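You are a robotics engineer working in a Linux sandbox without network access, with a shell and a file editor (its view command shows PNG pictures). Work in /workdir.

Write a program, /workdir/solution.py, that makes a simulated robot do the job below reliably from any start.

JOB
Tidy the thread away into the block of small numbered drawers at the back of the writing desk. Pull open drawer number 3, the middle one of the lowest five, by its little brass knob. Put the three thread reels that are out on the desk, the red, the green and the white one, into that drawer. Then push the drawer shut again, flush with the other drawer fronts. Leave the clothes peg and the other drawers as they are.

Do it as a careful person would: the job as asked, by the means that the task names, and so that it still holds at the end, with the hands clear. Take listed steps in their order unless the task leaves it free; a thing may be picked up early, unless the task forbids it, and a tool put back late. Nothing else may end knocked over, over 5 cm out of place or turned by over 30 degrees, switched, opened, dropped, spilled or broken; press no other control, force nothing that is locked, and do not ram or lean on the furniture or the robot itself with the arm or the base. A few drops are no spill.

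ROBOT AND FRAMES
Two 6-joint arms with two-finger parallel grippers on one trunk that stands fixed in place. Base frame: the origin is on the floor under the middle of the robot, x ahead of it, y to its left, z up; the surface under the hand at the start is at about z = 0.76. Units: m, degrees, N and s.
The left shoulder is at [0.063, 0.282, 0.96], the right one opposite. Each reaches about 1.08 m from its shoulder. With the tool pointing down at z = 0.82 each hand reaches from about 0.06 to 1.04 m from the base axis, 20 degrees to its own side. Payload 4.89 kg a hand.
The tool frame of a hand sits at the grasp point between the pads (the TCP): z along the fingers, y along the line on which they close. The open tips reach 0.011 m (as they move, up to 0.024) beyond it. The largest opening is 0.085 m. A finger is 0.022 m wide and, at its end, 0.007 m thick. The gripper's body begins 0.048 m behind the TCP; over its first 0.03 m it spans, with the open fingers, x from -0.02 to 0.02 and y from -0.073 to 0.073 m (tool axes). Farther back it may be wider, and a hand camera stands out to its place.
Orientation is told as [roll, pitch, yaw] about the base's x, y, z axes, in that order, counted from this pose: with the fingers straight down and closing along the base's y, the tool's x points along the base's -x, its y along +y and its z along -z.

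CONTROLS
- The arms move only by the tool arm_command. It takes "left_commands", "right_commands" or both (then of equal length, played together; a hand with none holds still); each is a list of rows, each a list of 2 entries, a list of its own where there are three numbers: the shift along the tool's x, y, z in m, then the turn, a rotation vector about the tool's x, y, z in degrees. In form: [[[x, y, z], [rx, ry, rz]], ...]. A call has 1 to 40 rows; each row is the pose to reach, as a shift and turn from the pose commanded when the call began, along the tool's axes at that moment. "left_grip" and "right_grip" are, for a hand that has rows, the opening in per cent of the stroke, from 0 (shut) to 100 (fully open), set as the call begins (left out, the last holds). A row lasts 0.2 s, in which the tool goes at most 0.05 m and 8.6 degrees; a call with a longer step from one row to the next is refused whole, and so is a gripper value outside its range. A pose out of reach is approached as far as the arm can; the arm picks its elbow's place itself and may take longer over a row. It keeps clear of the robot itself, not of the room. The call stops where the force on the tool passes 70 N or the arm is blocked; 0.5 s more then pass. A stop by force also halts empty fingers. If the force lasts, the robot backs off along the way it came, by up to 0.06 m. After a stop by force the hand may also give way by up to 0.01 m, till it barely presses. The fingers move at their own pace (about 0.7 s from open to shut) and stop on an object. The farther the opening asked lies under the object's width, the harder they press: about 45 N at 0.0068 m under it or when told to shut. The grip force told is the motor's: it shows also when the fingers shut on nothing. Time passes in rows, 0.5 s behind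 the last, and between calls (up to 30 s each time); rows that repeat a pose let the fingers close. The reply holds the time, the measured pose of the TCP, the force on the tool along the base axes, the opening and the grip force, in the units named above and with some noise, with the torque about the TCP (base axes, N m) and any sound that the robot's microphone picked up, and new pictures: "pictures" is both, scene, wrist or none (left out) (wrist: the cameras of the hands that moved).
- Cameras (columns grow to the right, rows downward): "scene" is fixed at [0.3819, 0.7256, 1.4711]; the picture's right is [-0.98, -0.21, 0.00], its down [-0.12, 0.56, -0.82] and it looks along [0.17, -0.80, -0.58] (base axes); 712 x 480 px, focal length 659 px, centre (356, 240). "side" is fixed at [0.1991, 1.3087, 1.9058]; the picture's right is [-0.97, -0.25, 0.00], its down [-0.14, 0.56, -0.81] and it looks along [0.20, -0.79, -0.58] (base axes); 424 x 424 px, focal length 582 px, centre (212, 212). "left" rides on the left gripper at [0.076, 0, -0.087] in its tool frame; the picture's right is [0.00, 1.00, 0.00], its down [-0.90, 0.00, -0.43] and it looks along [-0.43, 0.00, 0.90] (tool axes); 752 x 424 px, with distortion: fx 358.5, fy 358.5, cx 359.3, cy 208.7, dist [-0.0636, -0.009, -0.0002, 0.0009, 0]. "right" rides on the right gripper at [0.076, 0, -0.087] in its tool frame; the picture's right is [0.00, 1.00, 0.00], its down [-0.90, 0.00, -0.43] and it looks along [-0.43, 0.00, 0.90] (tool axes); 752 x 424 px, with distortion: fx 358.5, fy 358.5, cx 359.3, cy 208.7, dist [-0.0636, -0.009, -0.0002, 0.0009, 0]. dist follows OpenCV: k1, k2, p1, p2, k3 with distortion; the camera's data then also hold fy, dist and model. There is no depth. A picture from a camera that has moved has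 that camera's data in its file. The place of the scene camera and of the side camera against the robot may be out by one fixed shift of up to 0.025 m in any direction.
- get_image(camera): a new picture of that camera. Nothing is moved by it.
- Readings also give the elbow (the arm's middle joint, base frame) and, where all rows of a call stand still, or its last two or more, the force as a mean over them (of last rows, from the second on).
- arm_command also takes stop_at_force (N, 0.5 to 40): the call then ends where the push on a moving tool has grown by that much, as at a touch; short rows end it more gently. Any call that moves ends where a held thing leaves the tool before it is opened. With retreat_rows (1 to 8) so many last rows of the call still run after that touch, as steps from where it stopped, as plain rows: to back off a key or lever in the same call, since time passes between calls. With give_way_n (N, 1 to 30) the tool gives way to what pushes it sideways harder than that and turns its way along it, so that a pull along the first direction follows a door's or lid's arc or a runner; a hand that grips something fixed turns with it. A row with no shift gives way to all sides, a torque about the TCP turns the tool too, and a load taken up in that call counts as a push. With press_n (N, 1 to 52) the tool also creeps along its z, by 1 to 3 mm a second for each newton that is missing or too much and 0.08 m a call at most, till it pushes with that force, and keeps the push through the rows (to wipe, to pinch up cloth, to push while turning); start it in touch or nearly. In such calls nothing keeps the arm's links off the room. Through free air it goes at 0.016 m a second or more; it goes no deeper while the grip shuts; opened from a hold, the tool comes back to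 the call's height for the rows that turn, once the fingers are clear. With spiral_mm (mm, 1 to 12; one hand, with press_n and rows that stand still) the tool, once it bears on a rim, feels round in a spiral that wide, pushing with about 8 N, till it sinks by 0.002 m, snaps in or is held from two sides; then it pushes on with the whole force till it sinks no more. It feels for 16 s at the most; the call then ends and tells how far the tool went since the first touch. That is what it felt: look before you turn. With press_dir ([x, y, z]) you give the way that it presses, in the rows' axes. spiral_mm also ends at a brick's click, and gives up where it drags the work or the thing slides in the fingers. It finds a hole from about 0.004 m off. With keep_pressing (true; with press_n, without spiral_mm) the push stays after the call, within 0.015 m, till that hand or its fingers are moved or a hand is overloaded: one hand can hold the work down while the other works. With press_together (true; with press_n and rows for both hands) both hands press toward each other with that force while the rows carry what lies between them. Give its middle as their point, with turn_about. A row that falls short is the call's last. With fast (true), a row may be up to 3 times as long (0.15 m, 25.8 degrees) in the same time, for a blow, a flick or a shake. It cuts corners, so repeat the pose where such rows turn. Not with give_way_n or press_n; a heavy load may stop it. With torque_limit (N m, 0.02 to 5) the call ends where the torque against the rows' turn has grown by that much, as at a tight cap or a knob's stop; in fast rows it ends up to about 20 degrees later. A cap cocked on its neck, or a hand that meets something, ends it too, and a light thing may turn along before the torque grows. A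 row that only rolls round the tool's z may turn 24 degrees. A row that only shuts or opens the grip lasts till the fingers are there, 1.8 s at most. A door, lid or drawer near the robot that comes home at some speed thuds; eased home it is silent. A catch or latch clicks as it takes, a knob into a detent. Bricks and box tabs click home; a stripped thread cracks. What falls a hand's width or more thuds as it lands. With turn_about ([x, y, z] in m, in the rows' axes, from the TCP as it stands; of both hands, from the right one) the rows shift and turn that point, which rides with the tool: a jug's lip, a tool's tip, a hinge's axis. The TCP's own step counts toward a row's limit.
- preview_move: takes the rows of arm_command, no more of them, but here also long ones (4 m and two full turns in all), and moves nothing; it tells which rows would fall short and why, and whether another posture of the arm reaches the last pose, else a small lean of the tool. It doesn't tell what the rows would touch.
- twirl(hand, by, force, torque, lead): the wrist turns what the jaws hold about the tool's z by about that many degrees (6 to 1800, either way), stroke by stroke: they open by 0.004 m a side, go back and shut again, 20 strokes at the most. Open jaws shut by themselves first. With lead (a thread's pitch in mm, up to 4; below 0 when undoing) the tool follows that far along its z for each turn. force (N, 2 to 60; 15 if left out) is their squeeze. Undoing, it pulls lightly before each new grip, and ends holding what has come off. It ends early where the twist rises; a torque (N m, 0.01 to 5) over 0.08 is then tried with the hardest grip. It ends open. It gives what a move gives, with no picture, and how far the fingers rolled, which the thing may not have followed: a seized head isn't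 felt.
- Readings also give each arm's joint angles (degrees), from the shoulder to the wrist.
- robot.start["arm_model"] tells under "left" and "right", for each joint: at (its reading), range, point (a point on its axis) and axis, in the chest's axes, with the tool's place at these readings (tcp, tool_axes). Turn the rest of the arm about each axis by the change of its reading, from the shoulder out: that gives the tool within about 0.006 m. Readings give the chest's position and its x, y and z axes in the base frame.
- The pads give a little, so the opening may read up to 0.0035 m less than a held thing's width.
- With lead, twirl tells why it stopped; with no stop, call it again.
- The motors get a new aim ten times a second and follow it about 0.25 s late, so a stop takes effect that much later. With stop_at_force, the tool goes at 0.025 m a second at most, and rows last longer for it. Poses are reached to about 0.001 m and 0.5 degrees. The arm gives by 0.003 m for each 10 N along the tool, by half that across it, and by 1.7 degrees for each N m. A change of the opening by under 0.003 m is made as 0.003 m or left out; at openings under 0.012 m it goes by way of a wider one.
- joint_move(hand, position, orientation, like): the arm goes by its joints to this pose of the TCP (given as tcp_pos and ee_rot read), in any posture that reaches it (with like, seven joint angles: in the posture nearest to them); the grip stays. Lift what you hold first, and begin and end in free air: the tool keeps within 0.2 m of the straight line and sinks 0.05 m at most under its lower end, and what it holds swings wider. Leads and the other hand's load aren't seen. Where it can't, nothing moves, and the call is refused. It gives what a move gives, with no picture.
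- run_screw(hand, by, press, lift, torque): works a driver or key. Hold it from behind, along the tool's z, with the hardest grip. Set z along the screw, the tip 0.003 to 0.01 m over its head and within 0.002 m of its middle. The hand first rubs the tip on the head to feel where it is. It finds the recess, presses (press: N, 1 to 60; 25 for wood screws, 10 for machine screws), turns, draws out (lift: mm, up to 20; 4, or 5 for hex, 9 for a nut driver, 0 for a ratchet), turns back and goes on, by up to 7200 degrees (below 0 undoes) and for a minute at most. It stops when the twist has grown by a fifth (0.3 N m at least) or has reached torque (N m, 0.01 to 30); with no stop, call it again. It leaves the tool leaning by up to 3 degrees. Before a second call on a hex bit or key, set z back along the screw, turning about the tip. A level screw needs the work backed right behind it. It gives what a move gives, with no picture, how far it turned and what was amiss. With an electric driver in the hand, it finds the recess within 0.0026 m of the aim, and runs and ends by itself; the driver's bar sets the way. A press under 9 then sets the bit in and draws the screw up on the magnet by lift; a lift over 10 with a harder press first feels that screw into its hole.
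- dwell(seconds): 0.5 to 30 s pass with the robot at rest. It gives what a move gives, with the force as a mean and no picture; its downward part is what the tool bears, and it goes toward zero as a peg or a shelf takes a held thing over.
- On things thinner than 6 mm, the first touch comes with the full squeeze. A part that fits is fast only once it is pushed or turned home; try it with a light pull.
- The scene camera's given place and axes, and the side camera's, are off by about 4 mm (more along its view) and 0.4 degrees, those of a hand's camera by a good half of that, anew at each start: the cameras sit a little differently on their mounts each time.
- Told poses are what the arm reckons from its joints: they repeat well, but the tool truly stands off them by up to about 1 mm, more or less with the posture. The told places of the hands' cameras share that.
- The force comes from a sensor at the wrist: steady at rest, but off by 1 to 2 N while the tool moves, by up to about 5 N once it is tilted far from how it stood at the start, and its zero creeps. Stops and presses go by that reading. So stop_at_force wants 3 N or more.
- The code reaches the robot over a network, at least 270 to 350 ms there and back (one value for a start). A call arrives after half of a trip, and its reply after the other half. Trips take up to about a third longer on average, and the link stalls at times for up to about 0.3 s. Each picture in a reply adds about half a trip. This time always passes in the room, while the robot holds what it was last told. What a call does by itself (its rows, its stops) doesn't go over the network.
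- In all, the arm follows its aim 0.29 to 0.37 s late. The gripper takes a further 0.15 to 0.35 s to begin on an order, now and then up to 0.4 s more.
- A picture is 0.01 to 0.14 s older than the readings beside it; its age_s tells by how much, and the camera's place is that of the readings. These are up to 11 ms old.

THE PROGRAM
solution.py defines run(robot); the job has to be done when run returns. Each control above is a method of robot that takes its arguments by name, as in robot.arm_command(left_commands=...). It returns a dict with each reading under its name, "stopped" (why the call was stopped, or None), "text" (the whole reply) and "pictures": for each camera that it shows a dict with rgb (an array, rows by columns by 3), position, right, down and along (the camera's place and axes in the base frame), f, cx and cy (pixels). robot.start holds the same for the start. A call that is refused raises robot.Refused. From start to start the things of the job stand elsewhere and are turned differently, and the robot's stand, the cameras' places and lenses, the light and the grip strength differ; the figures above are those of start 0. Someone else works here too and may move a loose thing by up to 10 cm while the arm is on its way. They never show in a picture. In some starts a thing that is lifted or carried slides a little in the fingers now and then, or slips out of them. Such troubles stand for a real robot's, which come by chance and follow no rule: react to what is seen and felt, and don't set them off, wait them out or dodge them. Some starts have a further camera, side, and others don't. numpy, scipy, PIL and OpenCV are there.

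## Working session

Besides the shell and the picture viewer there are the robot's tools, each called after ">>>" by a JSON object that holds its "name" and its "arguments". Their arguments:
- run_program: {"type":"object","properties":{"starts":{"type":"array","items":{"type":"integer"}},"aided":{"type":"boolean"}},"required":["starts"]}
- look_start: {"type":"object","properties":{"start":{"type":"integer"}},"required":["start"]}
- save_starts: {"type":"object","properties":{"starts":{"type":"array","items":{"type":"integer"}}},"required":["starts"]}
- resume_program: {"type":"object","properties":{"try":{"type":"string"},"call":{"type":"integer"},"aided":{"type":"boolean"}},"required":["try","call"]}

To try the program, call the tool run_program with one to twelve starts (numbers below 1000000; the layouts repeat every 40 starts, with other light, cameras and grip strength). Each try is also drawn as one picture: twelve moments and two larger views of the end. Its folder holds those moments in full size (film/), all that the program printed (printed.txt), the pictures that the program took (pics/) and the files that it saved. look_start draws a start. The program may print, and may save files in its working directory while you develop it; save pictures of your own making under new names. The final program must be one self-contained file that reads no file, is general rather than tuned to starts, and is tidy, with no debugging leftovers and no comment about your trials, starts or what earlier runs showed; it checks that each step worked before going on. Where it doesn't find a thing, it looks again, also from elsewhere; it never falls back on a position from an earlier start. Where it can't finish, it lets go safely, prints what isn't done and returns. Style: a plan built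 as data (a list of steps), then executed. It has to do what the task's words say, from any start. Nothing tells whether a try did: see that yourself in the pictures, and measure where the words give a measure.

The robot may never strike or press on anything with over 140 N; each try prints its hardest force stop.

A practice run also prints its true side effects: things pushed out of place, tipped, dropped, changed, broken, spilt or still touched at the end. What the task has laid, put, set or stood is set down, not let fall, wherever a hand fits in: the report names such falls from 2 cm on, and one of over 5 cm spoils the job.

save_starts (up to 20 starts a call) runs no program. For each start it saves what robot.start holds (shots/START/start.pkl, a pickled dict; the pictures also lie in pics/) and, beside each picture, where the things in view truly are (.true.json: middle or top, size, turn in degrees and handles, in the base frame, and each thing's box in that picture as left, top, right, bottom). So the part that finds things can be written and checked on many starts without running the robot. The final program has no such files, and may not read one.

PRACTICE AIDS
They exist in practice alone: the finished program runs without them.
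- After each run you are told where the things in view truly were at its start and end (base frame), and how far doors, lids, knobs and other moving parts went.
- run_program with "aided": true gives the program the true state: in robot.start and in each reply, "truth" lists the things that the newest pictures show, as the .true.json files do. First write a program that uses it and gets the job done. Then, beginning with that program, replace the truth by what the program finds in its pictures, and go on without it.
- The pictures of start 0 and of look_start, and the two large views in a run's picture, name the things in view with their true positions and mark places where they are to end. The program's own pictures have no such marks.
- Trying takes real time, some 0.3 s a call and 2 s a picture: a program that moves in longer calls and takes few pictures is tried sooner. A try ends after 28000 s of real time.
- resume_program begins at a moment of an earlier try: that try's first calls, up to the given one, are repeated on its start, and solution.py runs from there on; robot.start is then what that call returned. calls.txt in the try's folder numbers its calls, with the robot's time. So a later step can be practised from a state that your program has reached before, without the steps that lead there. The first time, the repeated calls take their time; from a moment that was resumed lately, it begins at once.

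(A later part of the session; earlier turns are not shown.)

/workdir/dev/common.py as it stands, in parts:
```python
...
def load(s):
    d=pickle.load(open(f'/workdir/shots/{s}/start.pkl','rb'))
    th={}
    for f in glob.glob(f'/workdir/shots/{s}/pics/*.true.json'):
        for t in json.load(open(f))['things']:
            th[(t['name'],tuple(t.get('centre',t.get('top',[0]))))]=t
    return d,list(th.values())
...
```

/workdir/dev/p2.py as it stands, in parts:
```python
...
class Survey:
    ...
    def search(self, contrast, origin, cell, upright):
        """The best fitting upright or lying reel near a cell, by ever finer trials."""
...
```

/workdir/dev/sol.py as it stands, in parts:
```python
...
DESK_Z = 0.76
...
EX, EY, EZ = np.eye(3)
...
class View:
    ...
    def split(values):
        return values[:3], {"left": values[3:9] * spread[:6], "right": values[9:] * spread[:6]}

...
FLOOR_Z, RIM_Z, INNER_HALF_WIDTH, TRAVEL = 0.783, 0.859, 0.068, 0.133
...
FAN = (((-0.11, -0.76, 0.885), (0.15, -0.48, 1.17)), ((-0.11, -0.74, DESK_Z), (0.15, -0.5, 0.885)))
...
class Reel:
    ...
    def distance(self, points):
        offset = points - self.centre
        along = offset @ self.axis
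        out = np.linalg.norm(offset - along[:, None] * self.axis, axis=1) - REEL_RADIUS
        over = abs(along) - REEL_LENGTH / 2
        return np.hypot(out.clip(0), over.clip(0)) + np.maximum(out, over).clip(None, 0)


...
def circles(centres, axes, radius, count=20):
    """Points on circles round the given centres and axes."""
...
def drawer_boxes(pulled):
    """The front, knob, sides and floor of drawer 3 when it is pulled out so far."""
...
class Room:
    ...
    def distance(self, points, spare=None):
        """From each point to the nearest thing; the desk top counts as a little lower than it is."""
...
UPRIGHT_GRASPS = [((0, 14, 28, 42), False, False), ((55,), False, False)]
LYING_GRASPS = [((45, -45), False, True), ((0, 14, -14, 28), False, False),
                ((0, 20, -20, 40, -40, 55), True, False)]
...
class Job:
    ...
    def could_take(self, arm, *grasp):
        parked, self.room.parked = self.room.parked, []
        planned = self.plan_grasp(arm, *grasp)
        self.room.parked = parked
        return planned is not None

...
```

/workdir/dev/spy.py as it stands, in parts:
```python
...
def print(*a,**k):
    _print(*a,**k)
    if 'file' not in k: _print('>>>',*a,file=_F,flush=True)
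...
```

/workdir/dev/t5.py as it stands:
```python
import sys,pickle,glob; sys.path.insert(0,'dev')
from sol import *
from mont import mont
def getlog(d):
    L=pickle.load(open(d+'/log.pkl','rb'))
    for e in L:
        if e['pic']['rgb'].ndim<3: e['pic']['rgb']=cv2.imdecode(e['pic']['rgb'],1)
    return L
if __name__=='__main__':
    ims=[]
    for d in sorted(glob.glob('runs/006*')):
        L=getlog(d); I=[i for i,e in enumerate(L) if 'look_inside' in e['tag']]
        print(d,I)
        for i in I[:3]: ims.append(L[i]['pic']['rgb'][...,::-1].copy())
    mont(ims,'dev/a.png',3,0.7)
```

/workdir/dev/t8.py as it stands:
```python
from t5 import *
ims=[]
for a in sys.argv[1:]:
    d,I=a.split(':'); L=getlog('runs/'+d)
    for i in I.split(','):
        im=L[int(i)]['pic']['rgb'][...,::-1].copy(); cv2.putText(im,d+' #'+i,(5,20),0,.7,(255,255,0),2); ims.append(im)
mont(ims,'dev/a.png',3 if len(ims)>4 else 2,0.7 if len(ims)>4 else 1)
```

View /workdir/dev/a.png

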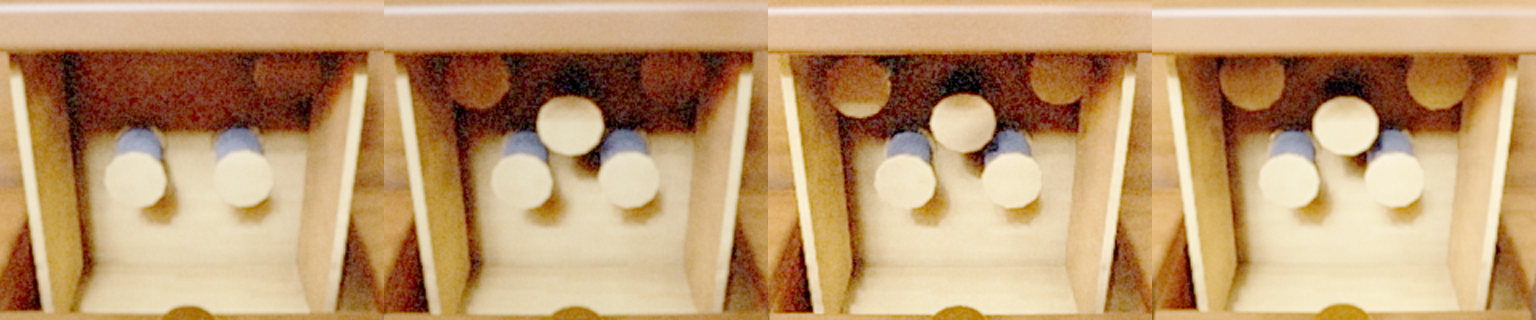

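>>> {"name": "run_program", "arguments": {"starts": [1,2,3,6,7,8,9,10], "aided": true}}

```text
start 1: the program ran to its end; ended at 422 s after 196 calls; force stops 0; side effects: none; picture: runs/008_start1/film.png
truly, at the start (base frame, m): sewing drawer number three middle [0.798, 0.17, 0.815], slid to 0.0 (shut 0.0, open 0.133); thread reel middle [0.431, 0.136, 0.781], turned -145.0 degrees; thread reel middle [0.586, 0.183, 0.781], turned -112.0 degrees; thread reel middle [0.487, -0.305, 0.781], turned -4.0 degrees; sewing drawer number twelve middle [0.798, 0.35, 1.045], slid to 0.0 (shut 0.0, open 0.133); sewing drawer number thirteen middle [0.798, 0.17, 1.045], slid to 0.0 (shut 0.0, open 0.133); sewing drawer number fifteen middle [0.798, -0.187, 1.045], slid to 0.0 (shut 0.0, open 0.133); sewing drawer number eleven middle [0.798, 0.529, 1.045], slid to 0.0 (shut 0.0, open 0.133); sewing drawer number seven middle [0.798, 0.35, 0.93], slid to 0.0 (shut 0.0, open 0.133); thread reel middle [0.843, -0.16, 1.034], turned -92.0 degrees; sewing drawer number fourteen middle [0.798, -0.009, 1.045], slid to 0.0 (shut 0.0, open 0.133); desk fan vanes middle [0.703, -0.45, 1.025], turned to 0.0 degrees (shut 0.0, open 180.0); sewing drawer number eight middle [0.798, 0.17, 0.93], slid to 0.0 (shut 0.0, open 0.133); sewing drawer number ten middle [0.798, -0.187, 0.93], slid to 0.0 (shut 0.0, open 0.133); sewing drawer number six middle [0.798, 0.529, 0.93], slid to 0.0 (shut 0.0, open 0.133); sewing drawer number two middle [0.798, 0.35, 0.815], slid to 0.0 (shut 0.0, open 0.133)
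truly, at the end (base frame, m): sewing drawer number three middle [0.665, 0.17, 0.815], slid to 0.1326 (shut 0.0, open 0.133); thread reel middle [0.55, 0.062, 0.775], turned -55.0 degrees; inside of the sewing drawer number three top [0.709, 0.17, 0.783], turned -90.0 degrees; thread reel middle [0.651, 0.215, 0.804], turned -107.0 degrees; thread reel middle [0.652, 0.126, 0.804], turned -5.0 degrees; thread reel middle [0.708, 0.199, 0.804], turned -98.0 degrees; desk fan vanes middle [0.703, -0.45, 1.025], turned to 0.0 degrees (shut 0.0, open 180.0); sewing drawer number eight middle [0.798, 0.17, 0.93], slid to 0.0 (shut 0.0, open 0.133); sewing drawer number nine middle [0.798, -0.009, 0.93], slid to 0.0 (shut 0.0, open 0.133); sewing drawer number four middle [0.798, -0.009, 0.815], slid to 0.0 (shut 0.0, open 0.133); sewing drawer number thirteen middle [0.798, 0.17, 1.045], slid to 0.0 (shut 0.0, open 0.133); clothes peg middle [0.535, -0.2, 0.765], turned -90.0 degrees; sewing drawer number fourteen middle [0.798, -0.009, 1.045], slid to 0.0 (shut 0.0, open 0.133); thread reel middle [0.842, 0.018, 1.034], turned -88.0 degrees; sewing drawer number seven middle [0.798, 0.35, 0.93], slid to 0.0 (shut 0.0, open 0.133); sewing drawer number two middle [0.798, 0.35, 0.815], slid to 0.0 (shut 0.0, open 0.133)
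truly, parts that move: sewing drawer number three slides from 0 (shut) to 133 (open) mm: 0 at the start, 0 to 132.6 on the way, 132.6 at the end; sewing drawer number twelve slides from 0 (shut) to 133 (open) mm: 0 at the start, 0 to 0 on the way, 0 at the end; sewing drawer number thirteen slides from 0 (shut) to 133 (open) mm: 0 at the start, 0 to 0 on the way, 0 at the end; sewing drawer number fifteen slides from 0 (shut) to 133 (open) mm: 0 at the start, 0 to 0 on the way, 0 at the end; sewing drawer number eleven slides from 0 (shut) to 133 (open) mm: 0 at the start, 0 to 0 on the way, 0 at the end; sewing drawer number seven slides from 0 (shut) to 133 (open) mm: 0 at the start, 0 to 0 on the way, 0 at the end; sewing drawer number fourteen slides from 0 (shut) to 133 (open) mm: 0 at the start, 0 to 0 on the way, 0 at the end; desk fan vanes turns from 0 (shut) to 180 (open) degrees: 0 at the start, 0 to 0 on the way, 0 at the end
Done: draw the hands back.
Done: find the block of drawers.
Done: measure where drawer 3 is.
Done: clear the way and pull drawer 3 open.
Trying again: the left hand did not arrive: stopped in row 5 (left hand): the held thing left the tool; the commanded pose is now the measured one.
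Trying again: the reel is no longer where it was.
Trying again: the reel is no longer where it was.
Trying again: the reel is no longer where it was.
Trying again: the reel is no longer where it was.
Trying again: the reel is no longer where it was.
Trying again: the reel is no longer where it was.
Trying again: the reel is no longer where it was.
Trying again: the reel is no longer where it was.
Trying again: the reel is no longer where it was.
Trying again: the reel is no longer where it was.
Trying again: the reel is no longer where it was.
Trying again: the reel is no longer where it was.
Trying again: the reel is no longer where it was.
Trying again: the reel is no longer where it was.
Trying again: the reel is no longer where it was.
Not done: put the three reels into the drawer; push the drawer shut; take the hands clear.

start 2: the program ran to its end; ended at 208 s after 81 calls; force stops 0; side effects: none; picture: runs/008_start2/film.png
truly, at the start (base frame, m): sewing drawer number three middle [0.848, 0.17, 0.815], slid to 0.0 (shut 0.0, open 0.133); thread reel middle [0.632, -0.068, 0.781], turned -175.0 degrees; thread reel middle [0.721, -0.102, 0.781], turned -123.0 degrees; thread reel middle [0.647, -0.171, 0.781], turned 19.0 degrees; sewing drawer number fifteen middle [0.848, -0.188, 1.045], slid to 0.0 (shut 0.0, open 0.133); desk fan vanes middle [0.753, -0.45, 1.025], turned to 0.0 degrees (shut 0.0, open 180.0); sewing drawer number ten middle [0.848, -0.188, 0.93], slid to 0.0 (shut 0.0, open 0.133); sewing drawer number thirteen middle [0.848, 0.17, 1.045], slid to 0.0 (shut 0.0, open 0.133); sewing drawer number fourteen middle [0.848, -0.009, 1.045], slid to 0.0 (shut 0.0, open 0.133); sewing drawer number twelve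 middle [0.848, 0.349, 1.045], slid to 0.0 (shut 0.0, open 0.133); clothes peg middle [0.708, -0.2, 0.765], turned -90.0 degrees; sewing drawer number nine middle [0.848, -0.009, 0.93], slid to 0.0 (shut 0.0, open 0.133); desk fan middle [0.795, -0.45, 0.959], turned -90.0 degrees; sewing drawer number eight middle [0.848, 0.17, 0.93], slid to 0.0 (shut 0.0, open 0.133); sewing drawer number five middle [0.848, -0.188, 0.815], slid to 0.0 (shut 0.0, open 0.133); desk fan speed dial middle [0.725, -0.45, 0.807], turned to 0.0 degrees (shut 0.0, open 120.0)
truly, at the end (base frame, m): sewing drawer number three middle [0.848, 0.17, 0.815], slid to 0.0 (shut 0.0, open 0.133); thread reel middle [0.833, 0.218, 0.804], turned -173.0 degrees; thread reel middle [0.859, 0.171, 0.804], turned -124.0 degrees; thread reel middle [0.834, 0.123, 0.804], turned 18.0 degrees; desk fan vanes middle [0.753, -0.45, 1.025], turned to 0.0 degrees (shut 0.0, open 180.0); sewing drawer number eleven middle [0.848, 0.528, 1.045], slid to 0.0 (shut 0.0, open 0.133); desk fan speed dial middle [0.725, -0.45, 0.807], turned to 0.0 degrees (shut 0.0, open 120.0); sewing drawer number twelve middle [0.848, 0.349, 1.045], slid to 0.0 (shut 0.0, open 0.133); desk fan middle [0.795, -0.45, 0.959], turned -90.0 degrees; sewing drawer number six middle [0.848, 0.528, 0.93], slid to 0.0 (shut 0.0, open 0.133); sewing drawer number seven middle [0.848, 0.349, 0.93], slid to 0.0 (shut 0.0, open 0.133)
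truly, parts that move: sewing drawer number three slides from 0 (shut) to 133 (open) mm: 0 at the start, 0 to 132.6 on the way, 0 at the end; sewing drawer number fifteen slides from 0 (shut) to 133 (open) mm: 0 at the start, 0 to 0 on the way, 0 at the end; desk fan vanes turns from 0 (shut) to 180 (open) degrees: 0 at the start, 0 to 0 on the way, 0 at the end; sewing drawer number ten slides from 0 (shut) to 133 (open) mm: 0 at the start, 0 to 0 on the way, 0 at the end; sewing drawer number thirteen slides from 0 (shut) to 133 (open) mm: 0 at the start, 0 to 0 on the way, 0 at the end; sewing drawer number fourteen slides from 0 (shut) to 133 (open) mm: 0 at the start, 0 to 0 on the way, 0 at the end; sewing drawer number twelve slides from 0 (shut) to 133 (open) mm: 0 at the start, 0 to 0 on the way, 0 at the end; sewing drawer number nine slides from 0 (shut) to 133 (open) mm: 0 at the start, 0 to 0 on the way, 0 at the end
Done: draw the hands back.
Done: find the block of drawers.
Done: measure where drawer 3 is.
Done: clear the way and pull drawer 3 open.
Done: put the three reels into the drawer.
Done: push the drawer shut.
Done: take the hands clear.

start 3: the program ran to its end; ended at 234 s after 94 calls; force stops 0; side effects: none; picture: runs/008_start3/film.png
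truly, at the start (base frame, m): sewing drawer number three middle [0.748, 0.071, 0.815], slid to 0.0 (shut 0.0, open 0.133); thread reel middle [0.603, -0.174, 0.781], turned -26.0 degrees; thread reel middle [0.548, 0.104, 0.781], turned -143.0 degrees; thread reel middle [0.592, -0.325, 0.781], turned 105.0 degrees; sewing drawer number twelve middle [0.748, 0.25, 1.045], slid to 0.0 (shut 0.0, open 0.133); sewing drawer number thirteen middle [0.748, 0.071, 1.045], slid to 0.0 (shut 0.0, open 0.133); sewing drawer number fifteen middle [0.748, -0.287, 1.045], slid to 0.0 (shut 0.0, open 0.133); sewing drawer number seven middle [0.748, 0.25, 0.93], slid to 0.0 (shut 0.0, open 0.133); sewing drawer number fourteen middle [0.748, -0.109, 1.045], slid to 0.0 (shut 0.0, open 0.133); sewing drawer number eleven middle [0.748, 0.429, 1.045], slid to 0.0 (shut 0.0, open 0.133); sewing drawer number eight middle [0.748, 0.071, 0.93], slid to 0.0 (shut 0.0, open 0.133); desk fan vanes middle [0.653, -0.55, 1.025], turned to 0.0 degrees (shut 0.0, open 180.0); sewing drawer number ten middle [0.748, -0.287, 0.93], slid to 0.0 (shut 0.0, open 0.133); sewing drawer number nine middle [0.748, -0.109, 0.93], slid to 0.0 (shut 0.0, open 0.133); sewing drawer number six middle [0.748, 0.429, 0.93], slid to 0.0 (shut 0.0, open 0.133); clothes peg middle [0.531, -0.3, 0.765], turned -90.0 degrees
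truly, at the end (base frame, m): sewing drawer number three middle [0.748, 0.071, 0.815], slid to 0.0 (shut 0.0, open 0.133); thread reel middle [0.735, 0.023, 0.804], turned -24.0 degrees; thread reel middle [0.734, 0.117, 0.804], turned -142.0 degrees; thread reel middle [0.757, 0.07, 0.804], turned 106.0 degrees; desk fan vanes middle [0.653, -0.55, 1.025], turned to 0.0 degrees (shut 0.0, open 180.0); sewing drawer number eleven middle [0.748, 0.429, 1.045], slid to 0.0 (shut 0.0, open 0.133); desk fan speed dial middle [0.625, -0.55, 0.807], turned to 0.0 degrees (shut 0.0, open 120.0); sewing drawer number twelve middle [0.748, 0.25, 1.045], slid to 0.0 (shut 0.0, open 0.133); desk fan middle [0.695, -0.55, 0.959], turned -90.0 degrees; sewing drawer number six middle [0.748, 0.429, 0.93], slid to 0.0 (shut 0.0, open 0.133); sewing drawer number seven middle [0.748, 0.25, 0.93], slid to 0.0 (shut 0.0, open 0.133)
truly, parts that move: sewing drawer number three slides from 0 (shut) to 133 (open) mm: 0 at the start, 0 to 132.6 on the way, 0 at the end; sewing drawer number twelve slides from 0 (shut) to 133 (open) mm: 0 at the start, 0 to 0 on the way, 0 at the end; sewing drawer number thirteen slides from 0 (shut) to 133 (open) mm: 0 at the start, 0 to 0 on the way, 0 at the end; sewing drawer number fifteen slides from 0 (shut) to 133 (open) mm: 0 at the start, 0 to 0 on the way, 0 at the end; sewing drawer number seven slides from 0 (shut) to 133 (open) mm: 0 at the start, 0 to 0 on the way, 0 at the end; sewing drawer number fourteen slides from 0 (shut) to 133 (open) mm: 0 at the start, 0 to 0 on the way, 0 at the end; sewing drawer number eleven slides from 0 (shut) to 133 (open) mm: 0 at the start, 0 to 0 on the way, 0 at the end; sewing drawer number eight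 slides from 0 (shut) to 133 (open) mm: 0 at the start, 0 to 0 on the way, 0 at the end
Done: draw the hands back.
Done: find the block of drawers.
Done: measure where drawer 3 is.
Done: clear the way and pull drawer 3 open.
Done: put the three reels into the drawer.
Done: push the drawer shut.
Done: take the hands clear.

start 6: the program ran to its end; ended at 499 s after 207 calls; force stops 0; side effects: none; picture: runs/008_start6/film.png
truly, at the start (base frame, m): sewing drawer number three middle [0.948, 0.17, 0.815], slid to 0.0 (shut 0.0, open 0.133); thread reel middle [0.697, -0.012, 0.781], turned -120.0 degrees; thread reel middle [0.82, -0.051, 0.781], turned -156.0 degrees; thread reel middle [0.571, 0.071, 0.781], turned 26.0 degrees; clothes peg middle [0.703, -0.2, 0.765], turned -90.0 degrees; sewing drawer number fifteen middle [0.948, -0.187, 1.045], slid to 0.0 (shut 0.0, open 0.133); sewing drawer number twelve middle [0.948, 0.35, 1.045], slid to 0.0 (shut 0.0, open 0.133); desk fan vanes middle [0.853, -0.45, 1.025], turned to 0.0 degrees (shut 0.0, open 180.0)
truly, at the end (base frame, m): sewing drawer number three middle [0.815, 0.17, 0.815], slid to 0.1326 (shut 0.0, open 0.133); thread reel middle [0.801, 0.219, 0.804], turned -111.0 degrees; inside of the sewing drawer number three top [0.859, 0.17, 0.783], turned -90.0 degrees; thread reel middle [0.82, -0.051, 0.781], turned -156.0 degrees; thread reel middle [0.695, 0.08, 0.775], turned 18.0 degrees; thread reel middle [0.859, 0.143, 0.804], turned -87.0 degrees; thread reel middle [0.858, 0.199, 0.804], turned -98.0 degrees; sewing drawer number nine middle [0.948, -0.009, 0.93], slid to 0.0 (shut 0.0, open 0.133); sewing drawer number four middle [0.948, -0.009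, 0.815], slid to 0.0 (shut 0.0, open 0.133); clothes peg middle [0.703, -0.2, 0.765], turned -90.0 degrees; sewing drawer number eight middle [0.948, 0.17, 0.93], slid to 0.0 (shut 0.0, open 0.133); sewing drawer number fourteen middle [0.948, -0.009, 1.045], slid to 0.0 (shut 0.0, open 0.133); sewing drawer number thirteen middle [0.948, 0.17, 1.045], slid to 0.0 (shut 0.0, open 0.133); sewing drawer number ten middle [0.948, -0.187, 0.93], slid to 0.0 (shut 0.0, open 0.133); sewing drawer number five middle [0.948, -0.187, 0.815], slid to 0.0 (shut 0.0, open 0.133); sewing drawer number fifteen middle [0.948, -0.187, 1.045], slid to 0.0 (shut 0.0, open 0.133)
truly, parts that move: sewing drawer number three slides from 0 (shut) to 133 (open) mm: 0 at the start, 0 to 132.6 on the way, 132.6 at the end; sewing drawer number fifteen slides from 0 (shut) to 133 (open) mm: 0 at the start, 0 to 0 on the way, 0 at the end; sewing drawer number twelve slides from 0 (shut) to 133 (open) mm: 0 at the start, 0 to 0 on the way, 0 at the end; desk fan vanes turns from 0 (shut) to 180 (open) degrees: 0 at the start, 0 to 0 on the way, 0 at the end; desk fan speed dial turns from 0 (shut) to 120 (open) degrees: 0 at the start, 0 to 0 on the way, 0 at the end; sewing drawer number fourteen slides from 0 (shut) to 133 (open) mm: 0 at the start, 0 to 0 on the way, 0 at the end; sewing drawer number thirteen slides from 0 (shut) to 133 (open) mm: 0 at the start, 0 to 0 on the way, 0 at the end; sewing drawer number nine slides from 0 (shut) to 133 (open) mm: 0 at the start, 0 to 0 on the way, 0 at the end
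Done: draw the hands back.
Done: find the block of drawers.
Done: measure where drawer 3 is.
Done: clear the way and pull drawer 3 open.
Trying again: the left hand did not arrive: stopped in row 11 (left hand): the held thing left the tool; the commanded pose is now the measured one.
Trying again: the reel is no longer where it was.
Trying again: the reel is no longer where it was.
Trying again: the reel is no longer where it was.
Trying again: the reel is no longer where it was.
Trying again: the reel is no longer where it was.
Trying again: the reel is no longer where it was.
Trying again: the reel is no longer where it was.
Trying again: the reel is no longer where it was.
Trying again: the reel is no longer where it was.
Trying again: the reel is no longer where it was.
Trying again: the reel is no longer where it was.
Trying again: the reel is no longer where it was.
Trying again: the reel is no longer where it was.
Trying again: the reel is no longer where it was.
Trying again: the reel is no longer where it was.
Trying again: the reel is no longer where it was.
Not done: put the three reels into the drawer; push the drawer shut; take the hands clear.

start 7: the program ran to its end; ended at 388 s after 173 calls; force stops 0; side effects: none; picture: runs/008_start7/film.png
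truly, at the start (base frame, m): sewing drawer number three middle [0.848, 0.02, 0.815], slid to 0.0 (shut 0.0, open 0.133); thread reel middle [0.698, -0.072, 0.781], turned 109.0 degrees; thread reel middle [0.64, -0.3, 0.781], turned 40.0 degrees; thread reel middle [0.712, -0.202, 0.781], turned -109.0 degrees; desk fan vanes middle [0.753, -0.6, 1.025], turned to 0.0 degrees (shut 0.0, open 180.0); sewing drawer number fifteen middle [0.848, -0.338, 1.045], slid to 0.0 (shut 0.0, open 0.133); sewing drawer number ten middle [0.848, -0.338, 0.93], slid to 0.0 (shut 0.0, open 0.133); clothes peg middle [0.682, -0.35, 0.765], turned -90.0 degrees; desk fan middle [0.795, -0.6, 0.959], turned -90.0 degrees; sewing drawer number fourteen middle [0.848, -0.159, 1.045], slid to 0.0 (shut 0.0, open 0.133); desk fan speed dial middle [0.725, -0.6, 0.807], turned to 0.0 degrees (shut 0.0, open 120.0); sewing drawer number five middle [0.848, -0.338, 0.815], slid to 0.0 (shut 0.0, open 0.133); sewing drawer number nine middle [0.848, -0.159, 0.93], slid to 0.0 (shut 0.0, open 0.133); sewing drawer number thirteen middle [0.848, 0.02, 1.045], slid to 0.0 (shut 0.0, open 0.133); sewing drawer number twelve middle [0.848, 0.199, 1.045], slid to 0.0 (shut 0.0, open 0.133)
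truly, at the end (base frame, m): sewing drawer number three middle [0.715, 0.02, 0.815], slid to 0.1326 (shut 0.0, open 0.133); thread reel middle [0.7, 0.067, 0.804], turned 108.0 degrees; inside of the sewing drawer number three top [0.759, 0.02, 0.783], turned -90.0 degrees; thread reel middle [0.702, -0.027, 0.804], turned 43.0 degrees; thread reel middle [0.762, -0.195, 0.781], turned -109.0 degrees; sewing drawer number thirteen middle [0.848, 0.02, 1.045], slid to 0.0 (shut 0.0, open 0.133); sewing drawer number eight middle [0.848, 0.02, 0.93], slid to 0.0 (shut 0.0, open 0.133); thread reel middle [0.758, 0.049, 0.804], turned -98.0 degrees; thread reel middle [0.759, -0.007, 0.804], turned -87.0 degrees; sewing drawer number twelve middle [0.848, 0.199, 1.045], slid to 0.0 (shut 0.0, open 0.133); sewing drawer number fourteen middle [0.848, -0.159, 1.045], slid to 0.0 (shut 0.0, open 0.133); sewing drawer number seven middle [0.848, 0.199, 0.93], slid to 0.0 (shut 0.0, open 0.133); sewing drawer number nine middle [0.848, -0.159, 0.93], slid to 0.0 (shut 0.0, open 0.133); sewing drawer number two middle [0.848, 0.199, 0.815], slid to 0.0 (shut 0.0, open 0.133); sewing drawer number four middle [0.848, -0.159, 0.815], slid to 0.0 (shut 0.0, open 0.133); desk fan vanes middle [0.753, -0.6, 1.025], turned to 0.0 degrees (shut 0.0, open 180.0)
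truly, parts that move: sewing drawer number three slides from 0 (shut) to 133 (open) mm: 0 at the start, 0 to 132.6 on the way, 132.6 at the end; desk fan vanes turns from 0 (shut) to 180 (open) degrees: 0 at the start, 0 to 0 on the way, 0 at the end; sewing drawer number fifteen slides from 0 (shut) to 133 (open) mm: 0 at the start, 0 to 0 on the way, 0 at the end; sewing drawer number ten slides from 0 (shut) to 133 (open) mm: 0 at the start, 0 to 0 on the way, 0 at the end; sewing drawer number fourteen slides from 0 (shut) to 133 (open) mm: 0 at the start, 0 to 0 on the way, 0 at the end; desk fan speed dial turns from 0 (shut) to 120 (open) degrees: 0 at the start, 0 to 0 on the way, 0 at the end; sewing drawer number five slides from 0 (shut) to 133 (open) mm: 0 at the start, 0 to 0 on the way, 0 at the end; sewing drawer number nine slides from 0 (shut) to 133 (open) mm: 0 at the start, 0 to 0 on the way, 0 at the end
Done: draw the hands back.
Done: find the block of drawers.
Done: measure where drawer 3 is.
Done: clear the way and pull drawer 3 open.
Trying again: the reel is no longer where it was.
Trying again: the reel is no longer where it was.
Trying again: neither hand can get at a reel.
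Trying again: neither hand can get at a reel.
Trying again: neither hand can get at a reel.
Trying again: neither hand can get at a reel.
Trying again: neither hand can get at a reel.
Trying again: neither hand can get at a reel.
Trying again: neither hand can get at a reel.
Trying again: neither hand can get at a reel.
Trying again: neither hand can get at a reel.
Trying again: neither hand can get at a reel.
Trying again: neither hand can get at a reel.
Trying again: neither hand can get at a reel.
Trying again: neither hand can get at a reel.
Not done: put the three reels into the drawer; push the drawer shut; take the hands clear.

start 8: the program ran to its end; ended at 213 s after 81 calls; force stops 0; side effects: none; picture: runs/008_start8/film.png
truly, at the start (base frame, m): sewing drawer number three middle [0.798, 0.02, 0.815], slid to 0.0 (shut 0.0, open 0.133); thread reel middle [0.454, -0.166, 0.781], turned -45.0 degrees; thread reel middle [0.672, -0.179, 0.781], turned -168.0 degrees; thread reel middle [0.53, -0.284, 0.781], turned 58.0 degrees; desk fan vanes middle [0.703, -0.6, 1.025], turned to 0.0 degrees (shut 0.0, open 180.0); sewing drawer number fifteen middle [0.798, -0.338, 1.045], slid to 0.0 (shut 0.0, open 0.133); thread reel middle [0.84, -0.364, 1.034], turned -93.0 degrees; sewing drawer number ten middle [0.798, -0.338, 0.93], slid to 0.0 (shut 0.0, open 0.133); sewing drawer number twelve middle [0.798, 0.199, 1.045], slid to 0.0 (shut 0.0, open 0.133); desk fan middle [0.745, -0.6, 0.959], turned -90.0 degrees; sewing drawer number thirteen middle [0.798, 0.02, 1.045], slid to 0.0 (shut 0.0, open 0.133); sewing drawer number seven middle [0.798, 0.199, 0.93], slid to 0.0 (shut 0.0, open 0.133); desk fan speed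 dial middle [0.675, -0.6, 0.807], turned to 0.0 degrees (shut 0.0, open 120.0); sewing drawer number fourteen middle [0.798, -0.159, 1.045], slid to 0.0 (shut 0.0, open 0.133); sewing drawer number eleven middle [0.798, 0.378, 1.045], slid to 0.0 (shut 0.0, open 0.133); sewing drawer number eight middle [0.798, 0.02, 0.93], slid to 0.0 (shut 0.0, open 0.133)
truly, at the end (base frame, m): sewing drawer number three middle [0.798, 0.02, 0.815], slid to 0.0 (shut 0.0, open 0.133); thread reel middle [0.785, 0.068, 0.804], turned -48.0 degrees; thread reel middle [0.811, 0.02, 0.804], turned -168.0 degrees; thread reel middle [0.783, -0.024, 0.804], turned 62.0 degrees; desk fan vanes middle [0.703, -0.6, 1.025], turned to 0.0 degrees (shut 0.0, open 180.0); sewing drawer number eleven middle [0.798, 0.378, 1.045], slid to 0.0 (shut 0.0, open 0.133); sewing drawer number twelve middle [0.798, 0.199, 1.045], slid to 0.0 (shut 0.0, open 0.133); sewing drawer number six middle [0.798, 0.378, 0.93], slid to 0.0 (shut 0.0, open 0.133); sewing drawer number seven middle [0.798, 0.199, 0.93], slid to 0.0 (shut 0.0, open 0.133); desk fan speed dial middle [0.675, -0.6, 0.807], turned to 0.0 degrees (shut 0.0, open 120.0); desk fan middle [0.745, -0.6, 0.959], turned -90.0 degrees
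truly, parts that move: sewing drawer number three slides from 0 (shut) to 133 (open) mm: 0 at the start, 0 to 132.6 on the way, 0 at the end; desk fan vanes turns from 0 (shut) to 180 (open) degrees: 0 at the start, 0 to 0 on the way, 0 at the end; sewing drawer number fifteen slides from 0 (shut) to 133 (open) mm: 0 at the start, 0 to 0 on the way, 0 at the end; sewing drawer number ten slides from 0 (shut) to 133 (open) mm: 0 at the start, 0 to 0 on the way, 0 at the end; sewing drawer number twelve slides from 0 (shut) to 133 (open) mm: 0 at the start, 0 to 0 on the way, 0 at the end; sewing drawer number thirteen slides from 0 (shut) to 133 (open) mm: 0 at the start, 0 to 0 on the way, 0 at the end; sewing drawer number seven slides from 0 (shut) to 133 (open) mm: 0 at the start, 0 to 0 on the way, 0 at the end; desk fan speed dial turns from 0 (shut) to 120 (open) degrees: 0 at the start, 0 to 0 on the way, 0 at the end
Done: draw the hands back.
Done: find the block of drawers.
Done: measure where drawer 3 is.
Done: clear the way and pull drawer 3 open.
Done: put the three reels into the drawer.
Done: push the drawer shut.
Done: take the hands clear.

start 9: the program ran to its end; ended at 237 s after 96 calls; force stops 0; side effects: none; picture: runs/008_start9/film.png
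truly, at the start (base frame, m): sewing drawer number three middle [0.898, 0.07, 0.815], slid to 0.0 (shut 0.0, open 0.133); thread reel middle [0.534, -0.07, 0.781], turned -105.0 degrees; thread reel middle [0.55, -0.127, 0.781], turned -20.0 degrees; thread reel middle [0.63, -0.397, 0.781], turned -38.0 degrees; sewing drawer number twelve middle [0.898, 0.249, 1.045], slid to 0.0 (shut 0.0, open 0.133); sewing drawer number seven middle [0.898, 0.249, 0.93], slid to 0.0 (shut 0.0, open 0.133); thread reel middle [0.941, 0.275, 1.034], turned -87.0 degrees; sewing drawer number eleven middle [0.898, 0.428, 1.045], slid to 0.0 (shut 0.0, open 0.133); clothes peg middle [0.562, -0.3, 0.765], turned -90.0 degrees; sewing drawer number thirteen middle [0.898, 0.07, 1.045], slid to 0.0 (shut 0.0, open 0.133); sewing drawer number six middle [0.898, 0.428, 0.93], slid to 0.0 (shut 0.0, open 0.133); sewing drawer number eight middle [0.898, 0.07, 0.93], slid to 0.0 (shut 0.0, open 0.133); thread reel middle [0.941, 0.456, 1.034], turned -85.0 degrees; sewing drawer number two middle [0.898, 0.249, 0.815], slid to 0.0 (shut 0.0, open 0.133); sewing drawer number fifteen middle [0.898, -0.288, 1.045], slid to 0.0 (shut 0.0, open 0.133); desk fan vanes middle [0.803, -0.55, 1.025], turned to 0.0 degrees (shut 0.0, open 180.0)
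truly, at the end (base frame, m): sewing drawer number three middle [0.898, 0.07, 0.815], slid to 0.0 (shut 0.0, open 0.133); thread reel middle [0.884, 0.118, 0.804], turned -84.0 degrees; thread reel middle [0.882, 0.024, 0.804], turned -16.0 degrees; thread reel middle [0.907, 0.07, 0.804], turned -18.0 degrees; desk fan vanes middle [0.803, -0.55, 1.025], turned to 0.0 degrees (shut 0.0, open 180.0); sewing drawer number eleven middle [0.898, 0.428, 1.045], slid to 0.0 (shut 0.0, open 0.133); desk fan middle [0.845, -0.55, 0.959], turned -90.0 degrees; desk fan speed dial middle [0.775, -0.55, 0.807], turned to 0.0 degrees (shut 0.0, open 120.0); sewing drawer number twelve middle [0.898, 0.249, 1.045], slid to 0.0 (shut 0.0, open 0.133); sewing drawer number six middle [0.898, 0.428, 0.93], slid to 0.0 (shut 0.0, open 0.133); thread reel middle [0.941, 0.456, 1.034], turned -85.0 degrees; sewing drawer number seven middle [0.898, 0.249, 0.93], slid to 0.0 (shut 0.0, open 0.133); thread reel middle [0.941, 0.275, 1.034], turned -87.0 degrees; clothes peg middle [0.562, -0.3, 0.765], turned -90.0 degrees
truly, parts that move: sewing drawer number three slides from 0 (shut) to 133 (open) mm: 0 at the start, 0 to 132.6 on the way, 0 at the end; sewing drawer number twelve slides from 0 (shut) to 133 (open) mm: 0 at the start, 0 to 0 on the way, 0 at the end; sewing drawer number seven slides from 0 (shut) to 133 (open) mm: 0 at the start, 0 to 0 on the way, 0 at the end; sewing drawer number eleven slides from 0 (shut) to 133 (open) mm: 0 at the start, 0 to 0 on the way, 0 at the end; sewing drawer number thirteen slides from 0 (shut) to 133 (open) mm: 0 at the start, 0 to 0 on the way, 0 at the end; sewing drawer number six slides from 0 (shut) to 133 (open) mm: 0 at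 the start, 0 to 0 on the way, 0 at the end; sewing drawer number eight slides from 0 (shut) to 133 (open) mm: 0 at the start, 0 to 0 on the way, 0 at the end; sewing drawer number two slides from 0 (shut) to 133 (open) mm: 0 at the start, 0 to 0 on the way, 0 at the end
Done: draw the hands back.
Done: find the block of drawers.
Done: measure where drawer 3 is.
Done: clear the way and pull drawer 3 open.
Done: put the three reels into the drawer.
Done: push the drawer shut.
Done: take the hands clear.

start 10: the program ran to its end; ended at 335 s after 137 calls; force stops 0; side effects: none; picture: runs/008_start10/film.png
truly, at the start (base frame, m): sewing drawer number three middle [0.798, 0.22, 0.815], slid to 0.0 (shut 0.0, open 0.133); thread reel middle [0.622, 0.144, 0.781], turned 120.0 degrees; thread reel middle [0.598, -0.054, 0.781], turned -134.0 degrees; thread reel middle [0.573, -0.175, 0.781], turned 33.0 degrees; sewing drawer number twelve middle [0.798, 0.399, 1.045], slid to 0.0 (shut 0.0, open 0.133); sewing drawer number thirteen middle [0.798, 0.22, 1.045], slid to 0.0 (shut 0.0, open 0.133); sewing drawer number fifteen middle [0.798, -0.138, 1.045], slid to 0.0 (shut 0.0, open 0.133); sewing drawer number seven middle [0.798, 0.399, 0.93], slid to 0.0 (shut 0.0, open 0.133); sewing drawer number eight middle [0.798, 0.22, 0.93], slid to 0.0 (shut 0.0, open 0.133); sewing drawer number fourteen middle [0.798, 0.041, 1.045], slid to 0.0 (shut 0.0, open 0.133); desk fan vanes middle [0.703, -0.4, 1.025], turned to 0.0 degrees (shut 0.0, open 180.0); sewing drawer number eleven middle [0.798, 0.579, 1.045], slid to 0.0 (shut 0.0, open 0.133); sewing drawer number ten middle [0.798, -0.138, 0.93], slid to 0.0 (shut 0.0, open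 0.133); clothes peg middle [0.5, -0.241, 0.765], turned -90.0 degrees; sewing drawer number nine middle [0.798, 0.041, 0.93], slid to 0.0 (shut 0.0, open 0.133)
truly, at the end (base frame, m): sewing drawer number three middle [0.798, 0.22, 0.815], slid to 0.0 (shut 0.0, open 0.133); thread reel middle [0.783, 0.266, 0.804], turned 120.0 degrees; thread reel middle [0.784, 0.172, 0.804], turned -148.0 degrees; thread reel middle [0.811, 0.221, 0.804], turned -135.0 degrees; desk fan vanes middle [0.703, -0.4, 1.025], turned to 0.0 degrees (shut 0.0, open 180.0); sewing drawer number eleven middle [0.798, 0.579, 1.045], slid to 0.0 (shut 0.0, open 0.133); desk fan speed dial middle [0.675, -0.4, 0.807], turned to 0.0 degrees (shut 0.0, open 120.0); desk fan middle [0.745, -0.4, 0.959], turned -90.0 degrees; sewing drawer number twelve middle [0.798, 0.399, 1.045], slid to 0.0 (shut 0.0, open 0.133); sewing drawer number six middle [0.798, 0.579, 0.93], slid to 0.0 (shut 0.0, open 0.133); clothes peg middle [0.5, -0.241, 0.765], turned -90.0 degrees; sewing drawer number seven middle [0.798, 0.399, 0.93], slid to 0.0 (shut 0.0, open 0.133)
truly, parts that move: sewing drawer number three slides from 0 (shut) to 133 (open) mm: 0 at the start, 0 to 132.6 on the way, 0 at the end; sewing drawer number twelve slides from 0 (shut) to 133 (open) mm: 0 at the start, 0 to 0 on the way, 0 at the end; sewing drawer number thirteen slides from 0 (shut) to 133 (open) mm: 0 at the start, 0 to 0 on the way, 0 at the end; sewing drawer number fifteen slides from 0 (shut) to 133 (open) mm: 0 at the start, 0 to 0 on the way, 0 at the end; sewing drawer number seven slides from 0 (shut) to 133 (open) mm: 0 at the start, 0 to 0 on the way, 0 at the end; sewing drawer number eight slides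 from 0 (shut) to 133 (open) mm: 0 at the start, 0 to 0 on the way, 0 at the end; sewing drawer number fourteen slides from 0 (shut) to 133 (open) mm: 0 at the start, 0 to 0 on the way, 0 at the end; desk fan vanes turns from 0 (shut) to 180 (open) degrees: 0 at the start, 0 to 0 on the way, 0 at the end
Done: draw the hands back.
Done: find the block of drawers.
Done: measure where drawer 3 is.
Done: clear the way and pull drawer 3 open.
Trying again: the reel slipped out of the fingers.
Trying again: the left hand did not arrive: stopped in row 9 (left hand): the held thing left the tool; the commanded pose is now the measured one.
Done: put the three reels into the drawer.
Done: push the drawer shut.
Done: take the hands clear.
```

```bash
cd /workdir; cat > dev/ev.py <<'E'
import sys,re,glob,numpy as np
for g in sys.argv[1:]:
  for d in sorted(glob.glob(g)):
    L=open(d+'/trace.txt').read().split('\n'); out=[]; last=None
    for i,l in enumerate(L):
        m=re.search(r'INHAND err mm \[(.*)\] tilt (\d+) model (\d+)',l)
        if m:
            e=np.array(m[1].split(),float); t=int(m[2]); t=min(t,180-t)
            if '/grip' not in L[i-1] and (np.abs(e).max()>3.2 or abs(t-int(m[3]))>4) and np.abs(e).max()<30:
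                if last is None or np.abs(e-last).max()>2: out.append('   slide %s %s t%d/%s'%(' '.join(L[i-1].split()[:3]),e,t,m[3]))
                last=e
            else: last=None
        if 'held thing left' in l: out.append('   SLIP '+re.sub(' +',' ',l[:l.index(' op ')]))
    print(d[5:]); print('\n'.join(out)) if out else 0
E
python3 dev/ev.py 'runs/008*'; for s in 1 6 10; do grep -A60 "held thing left" runs/008_start$s/trace.txt | grep "^LOOK #" | head -4 | cut -c1-170; done; grep "^LOOK #" runs/008_start7/trace.txt | head -9| cut -c1-170
```

```text
LOOK #10 (['L[-189. -107.] err[-1.7  1.1] t93'], 'known', 3, 'clutter', 84) cpu 0.5
LOOK #12 (['U[-271.   30.] err[-1.3 -0.1] t0'], 'known', 3, 'clutter', 97) cpu 0.9
LOOK #15 (['U[-252. -476.] err[-1.8 -0.1] t0'], 'known', 2, 'clutter', 241) cpu 1.3
LOOK #18 ([], 'known', 0, 'clutter', 426) cpu 1.6
LOOK #8 (['U[ -70. -221.] err[-1.4  1.3] t0', 'L[-195.  -89.] err[-1.9  2.7] t89', 'U[-192. -182.] err[-0.4  0.9] t0'], 'known', 3, 'clutter', 132) cpu 0.9
LOOK #10 (['L[-194.  -91.] err[-0.9 -0.1] t89', 'U[ -69. -221.] err[-1.2  0.9] t0', 'U[-192. -182.] err[-0.4  0.9] t0'], 'known', 3, 'clutter', 172) cpu 1.0
LOOK #13 ([], 'known', 2, 'clutter', 172) cpu 0.2
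LOOK #14 (['U[ -70. -221.] err[-1.4  1.3] t0', 'L[-195.  -89.] err[-1.5  2.3] t89'], 'known', 2, 'clutter', 167) cpu 0.7
LOOK #13 (['U[-142. -273.] err[-0.8  2.3] t0'], 'known', 1, 'clutter', 68) cpu 0.3
LOOK #15 (['L[-131. -398.] err[0.5 1.1] t90', 'U[-141. -274.] err[-0.6  1.7] t0'], 'known', 2, 'clutter', 84) cpu 1.3
LOOK #16 (['L[-131. -396.] err[0.9 2.3] t90', 'U[-141. -274.] err[0.2 1.7] t0'], 'known', 2, 'clutter', 95) cpu 1.1
LOOK #17 ([], 'known', 1, 'clutter', 87) cpu 0.3
LOOK #3 (['U[ -77. -223.] err[0.2 0.6] t0', 'U[-148. -321.] err[0.5 0.6] t0', 'U[-91. -93.] err[-0.2  0.6] t0'], 'known', 3, 'clutter', 156) cpu 1.6
LOOK #4 (['U[ -78. -221.] err[-0.8  2.2] t0', 'U[-91. -92.] err[0.2 1.2] t0'], 'known', 3, 'clutter', 183) cpu 0.8
LOOK #6 (['U[ -78. -222.] err[-1.2  2. ] t0'], 'known', 3, 'clutter', 245) cpu 0.8
LOOK #7 (['U[ -77. -223.] err[-0.6  1. ] t0'], 'known', 3, 'clutter', 241) cpu 0.9
LOOK #9 (['U[-270.  -89.] err[-0.6  1.5] t0'], 'known', 3, 'clutter', 229) cpu 1.0
LOOK #12 (['U[-149. -321.] err[0.3 1. ] t0'], 'known', 2, 'clutter', 240) cpu 1.3
LOOK #14 (['U[-270. -329.] err[0.3 1.1] t0'], 'known', 2, 'clutter', 227) cpu 1.3
LOOK #17 ([], 'known', 0, 'clutter', 287) cpu 1.2
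LOOK #18 ([], 'known', 0, 'clutter', 277) cpu 1.0Traceback (most recent call last):
  File "/workdir/dev/ev.py", line 13, in <module>
    if 'held thing left' in l: out.append('   SLIP '+re.sub(' +',' ',l[:l.index(' op ')]))
                                                                        ~~~~~~~^^^^^^^^
ValueError: substring not found
```

```bash
cd /workdir; sed -i "s/if 'held thing left' in l:/if 'held thing left' in l and ' op ' in l:/" dev/ev.py; python3 dev/ev.py 'runs/008*'; grep "^LOOK #" runs/008_start7/trace.txt | tail -n +10 | head -6| cut -c1-120; python3 dev/t8.py 008_start1:18,19 008_start6:13 008_start7:17,18,19
```

```text
008_start1
   SLIP  95.5 l stow_reels/stow/set_down/go 14 [-0.2858 -0.0322 0.9546] [2.1, 0.0, 0.1]
008_start10
   SLIP  134.2 l stow_reels/stow/take 5 [-0.1656 -0.3951 0.8553] [0.1, 0.2, 0.0]
   SLIP  170.3 l stow_reels/stow/set_down/go 16 [-0.1154 -0.1383 0.9556] [-9.7, 0.0, -0.1]
   slide 250.1 l stow_reels/shift/put_on_desk/set_down [-1.   1.   3.4] t0/0
008_start2
008_start3
008_start6
   SLIP  71.3 l stow_reels/stow/set_down/go 15 [-0.1507 -0.0354 0.9545] [14.3, 0.2, 0.1]
008_start7
008_start8
008_start9
LOOK #20 (['U[ -27. -216.] err[-0.6  0.6] t0'], 'known', 1, 'clutter', 157) cpu 1.5
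LOOK #21 (['L[ -26. -199.] err[ 0.8 18. ] t0'], 'known', 1, 'clutter', 188) cpu 0.9
LOOK #22 ([], 'known', 1, 'clutter', 241) cpu 1.0
LOOK #24 ([], 'known', 1, 'clutter', 247) cpu 1.1
LOOK #26 ([], 'known', 1, 'clutter', 250) cpu 1.0
LOOK #28 ([], 'known', 1, 'clutter', 264) cpu 1.0
```

View /workdir/dev/a.png

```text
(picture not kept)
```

```bash
cd /workdir; cat > dev/t11.py <<'E'
import sys,pickle,time; sys.path.insert(0,'dev')
from sol import *
from multiprocessing import Pool
class R: start=pickle.load(open('shots/0/start.pkl','rb'))
def one(k):
    g=np.random.default_rng(k); j=Job(R); r=j.room
    r.desk=np.array([g.choice([.688,.738,.788,.838,.888]),g.choice([.02,.07,.12,.17,.22]),0]); r.pulled=TRAVEL
    while 1:
        up=g.random()<.25; a=g.uniform(0,np.pi)
        ax=EZ if up else np.array([np.cos(a),np.sin(a),0])
        c=np.array([g.uniform(-.34,0),g.uniform(-.52,.2),DESK_Z+(.021 if up else .016)])
        P=np.vstack(circles(c+np.outer((-.021,0,.021),ax),ax,.016))
        if r.distance(P).min()>0: break
    reel=Reel(c,ax); r.reels=[reel]; res=[]; t=time.process_time()
    for pulled in (TRAVEL,0):
        r.pulled=pulled
        for n,gr in enumerate(UPRIGHT_GRASPS if up else LYING_GRASPS):
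            if any(j.could_take(arm,reel,*gr[:2]) for arm in j.arms.values()): return c,ax,n,pulled,time.process_time()-t
    return c,ax,-1,0,time.process_time()-t
if __name__=='__main__':
    O=Pool(2).map(one,range(int(sys.argv[1])))
    im=np.full((760,1500,3),255,np.uint8); f=lambda p:(int((.21-p[1])*2000),int(-p[0]*2000)+20)
    for a,b in drawer_boxes(TRAVEL)+list(FAN): cv2.rectangle(im,f(a),f(b),(0,0,0),1)
    for c,ax,n,p,t in O:
        col=(0,0,255) if n<0 else (255,0,255) if p==0 else [(0,170,0),(255,128,0),(0,170,255),(90,90,90)][min(n,3)]
        if ax[2]: cv2.circle(im,f(c),8,col,2)
        else: cv2.line(im,f(c-ax*.008),f(c+ax*.008),col,3)
    cv2.imwrite('dev/a.png',cv2.resize(im,None,fx=.7,fy=.7,interpolation=cv2.INTER_AREA))
    print('none',np.mean([o[2]<0 for o in O]),'only shut',np.mean([o[2]>=0 and o[3]==0 for o in O]),'max cpu',max(o[4] for o in O))
E
time python3 dev/t11.py 1000
```

```text
none 0.013 only shut 0.04 max cpu 0.455378781
real	0m11.170s
user	0m18.158s
sys	0m0.314s
```

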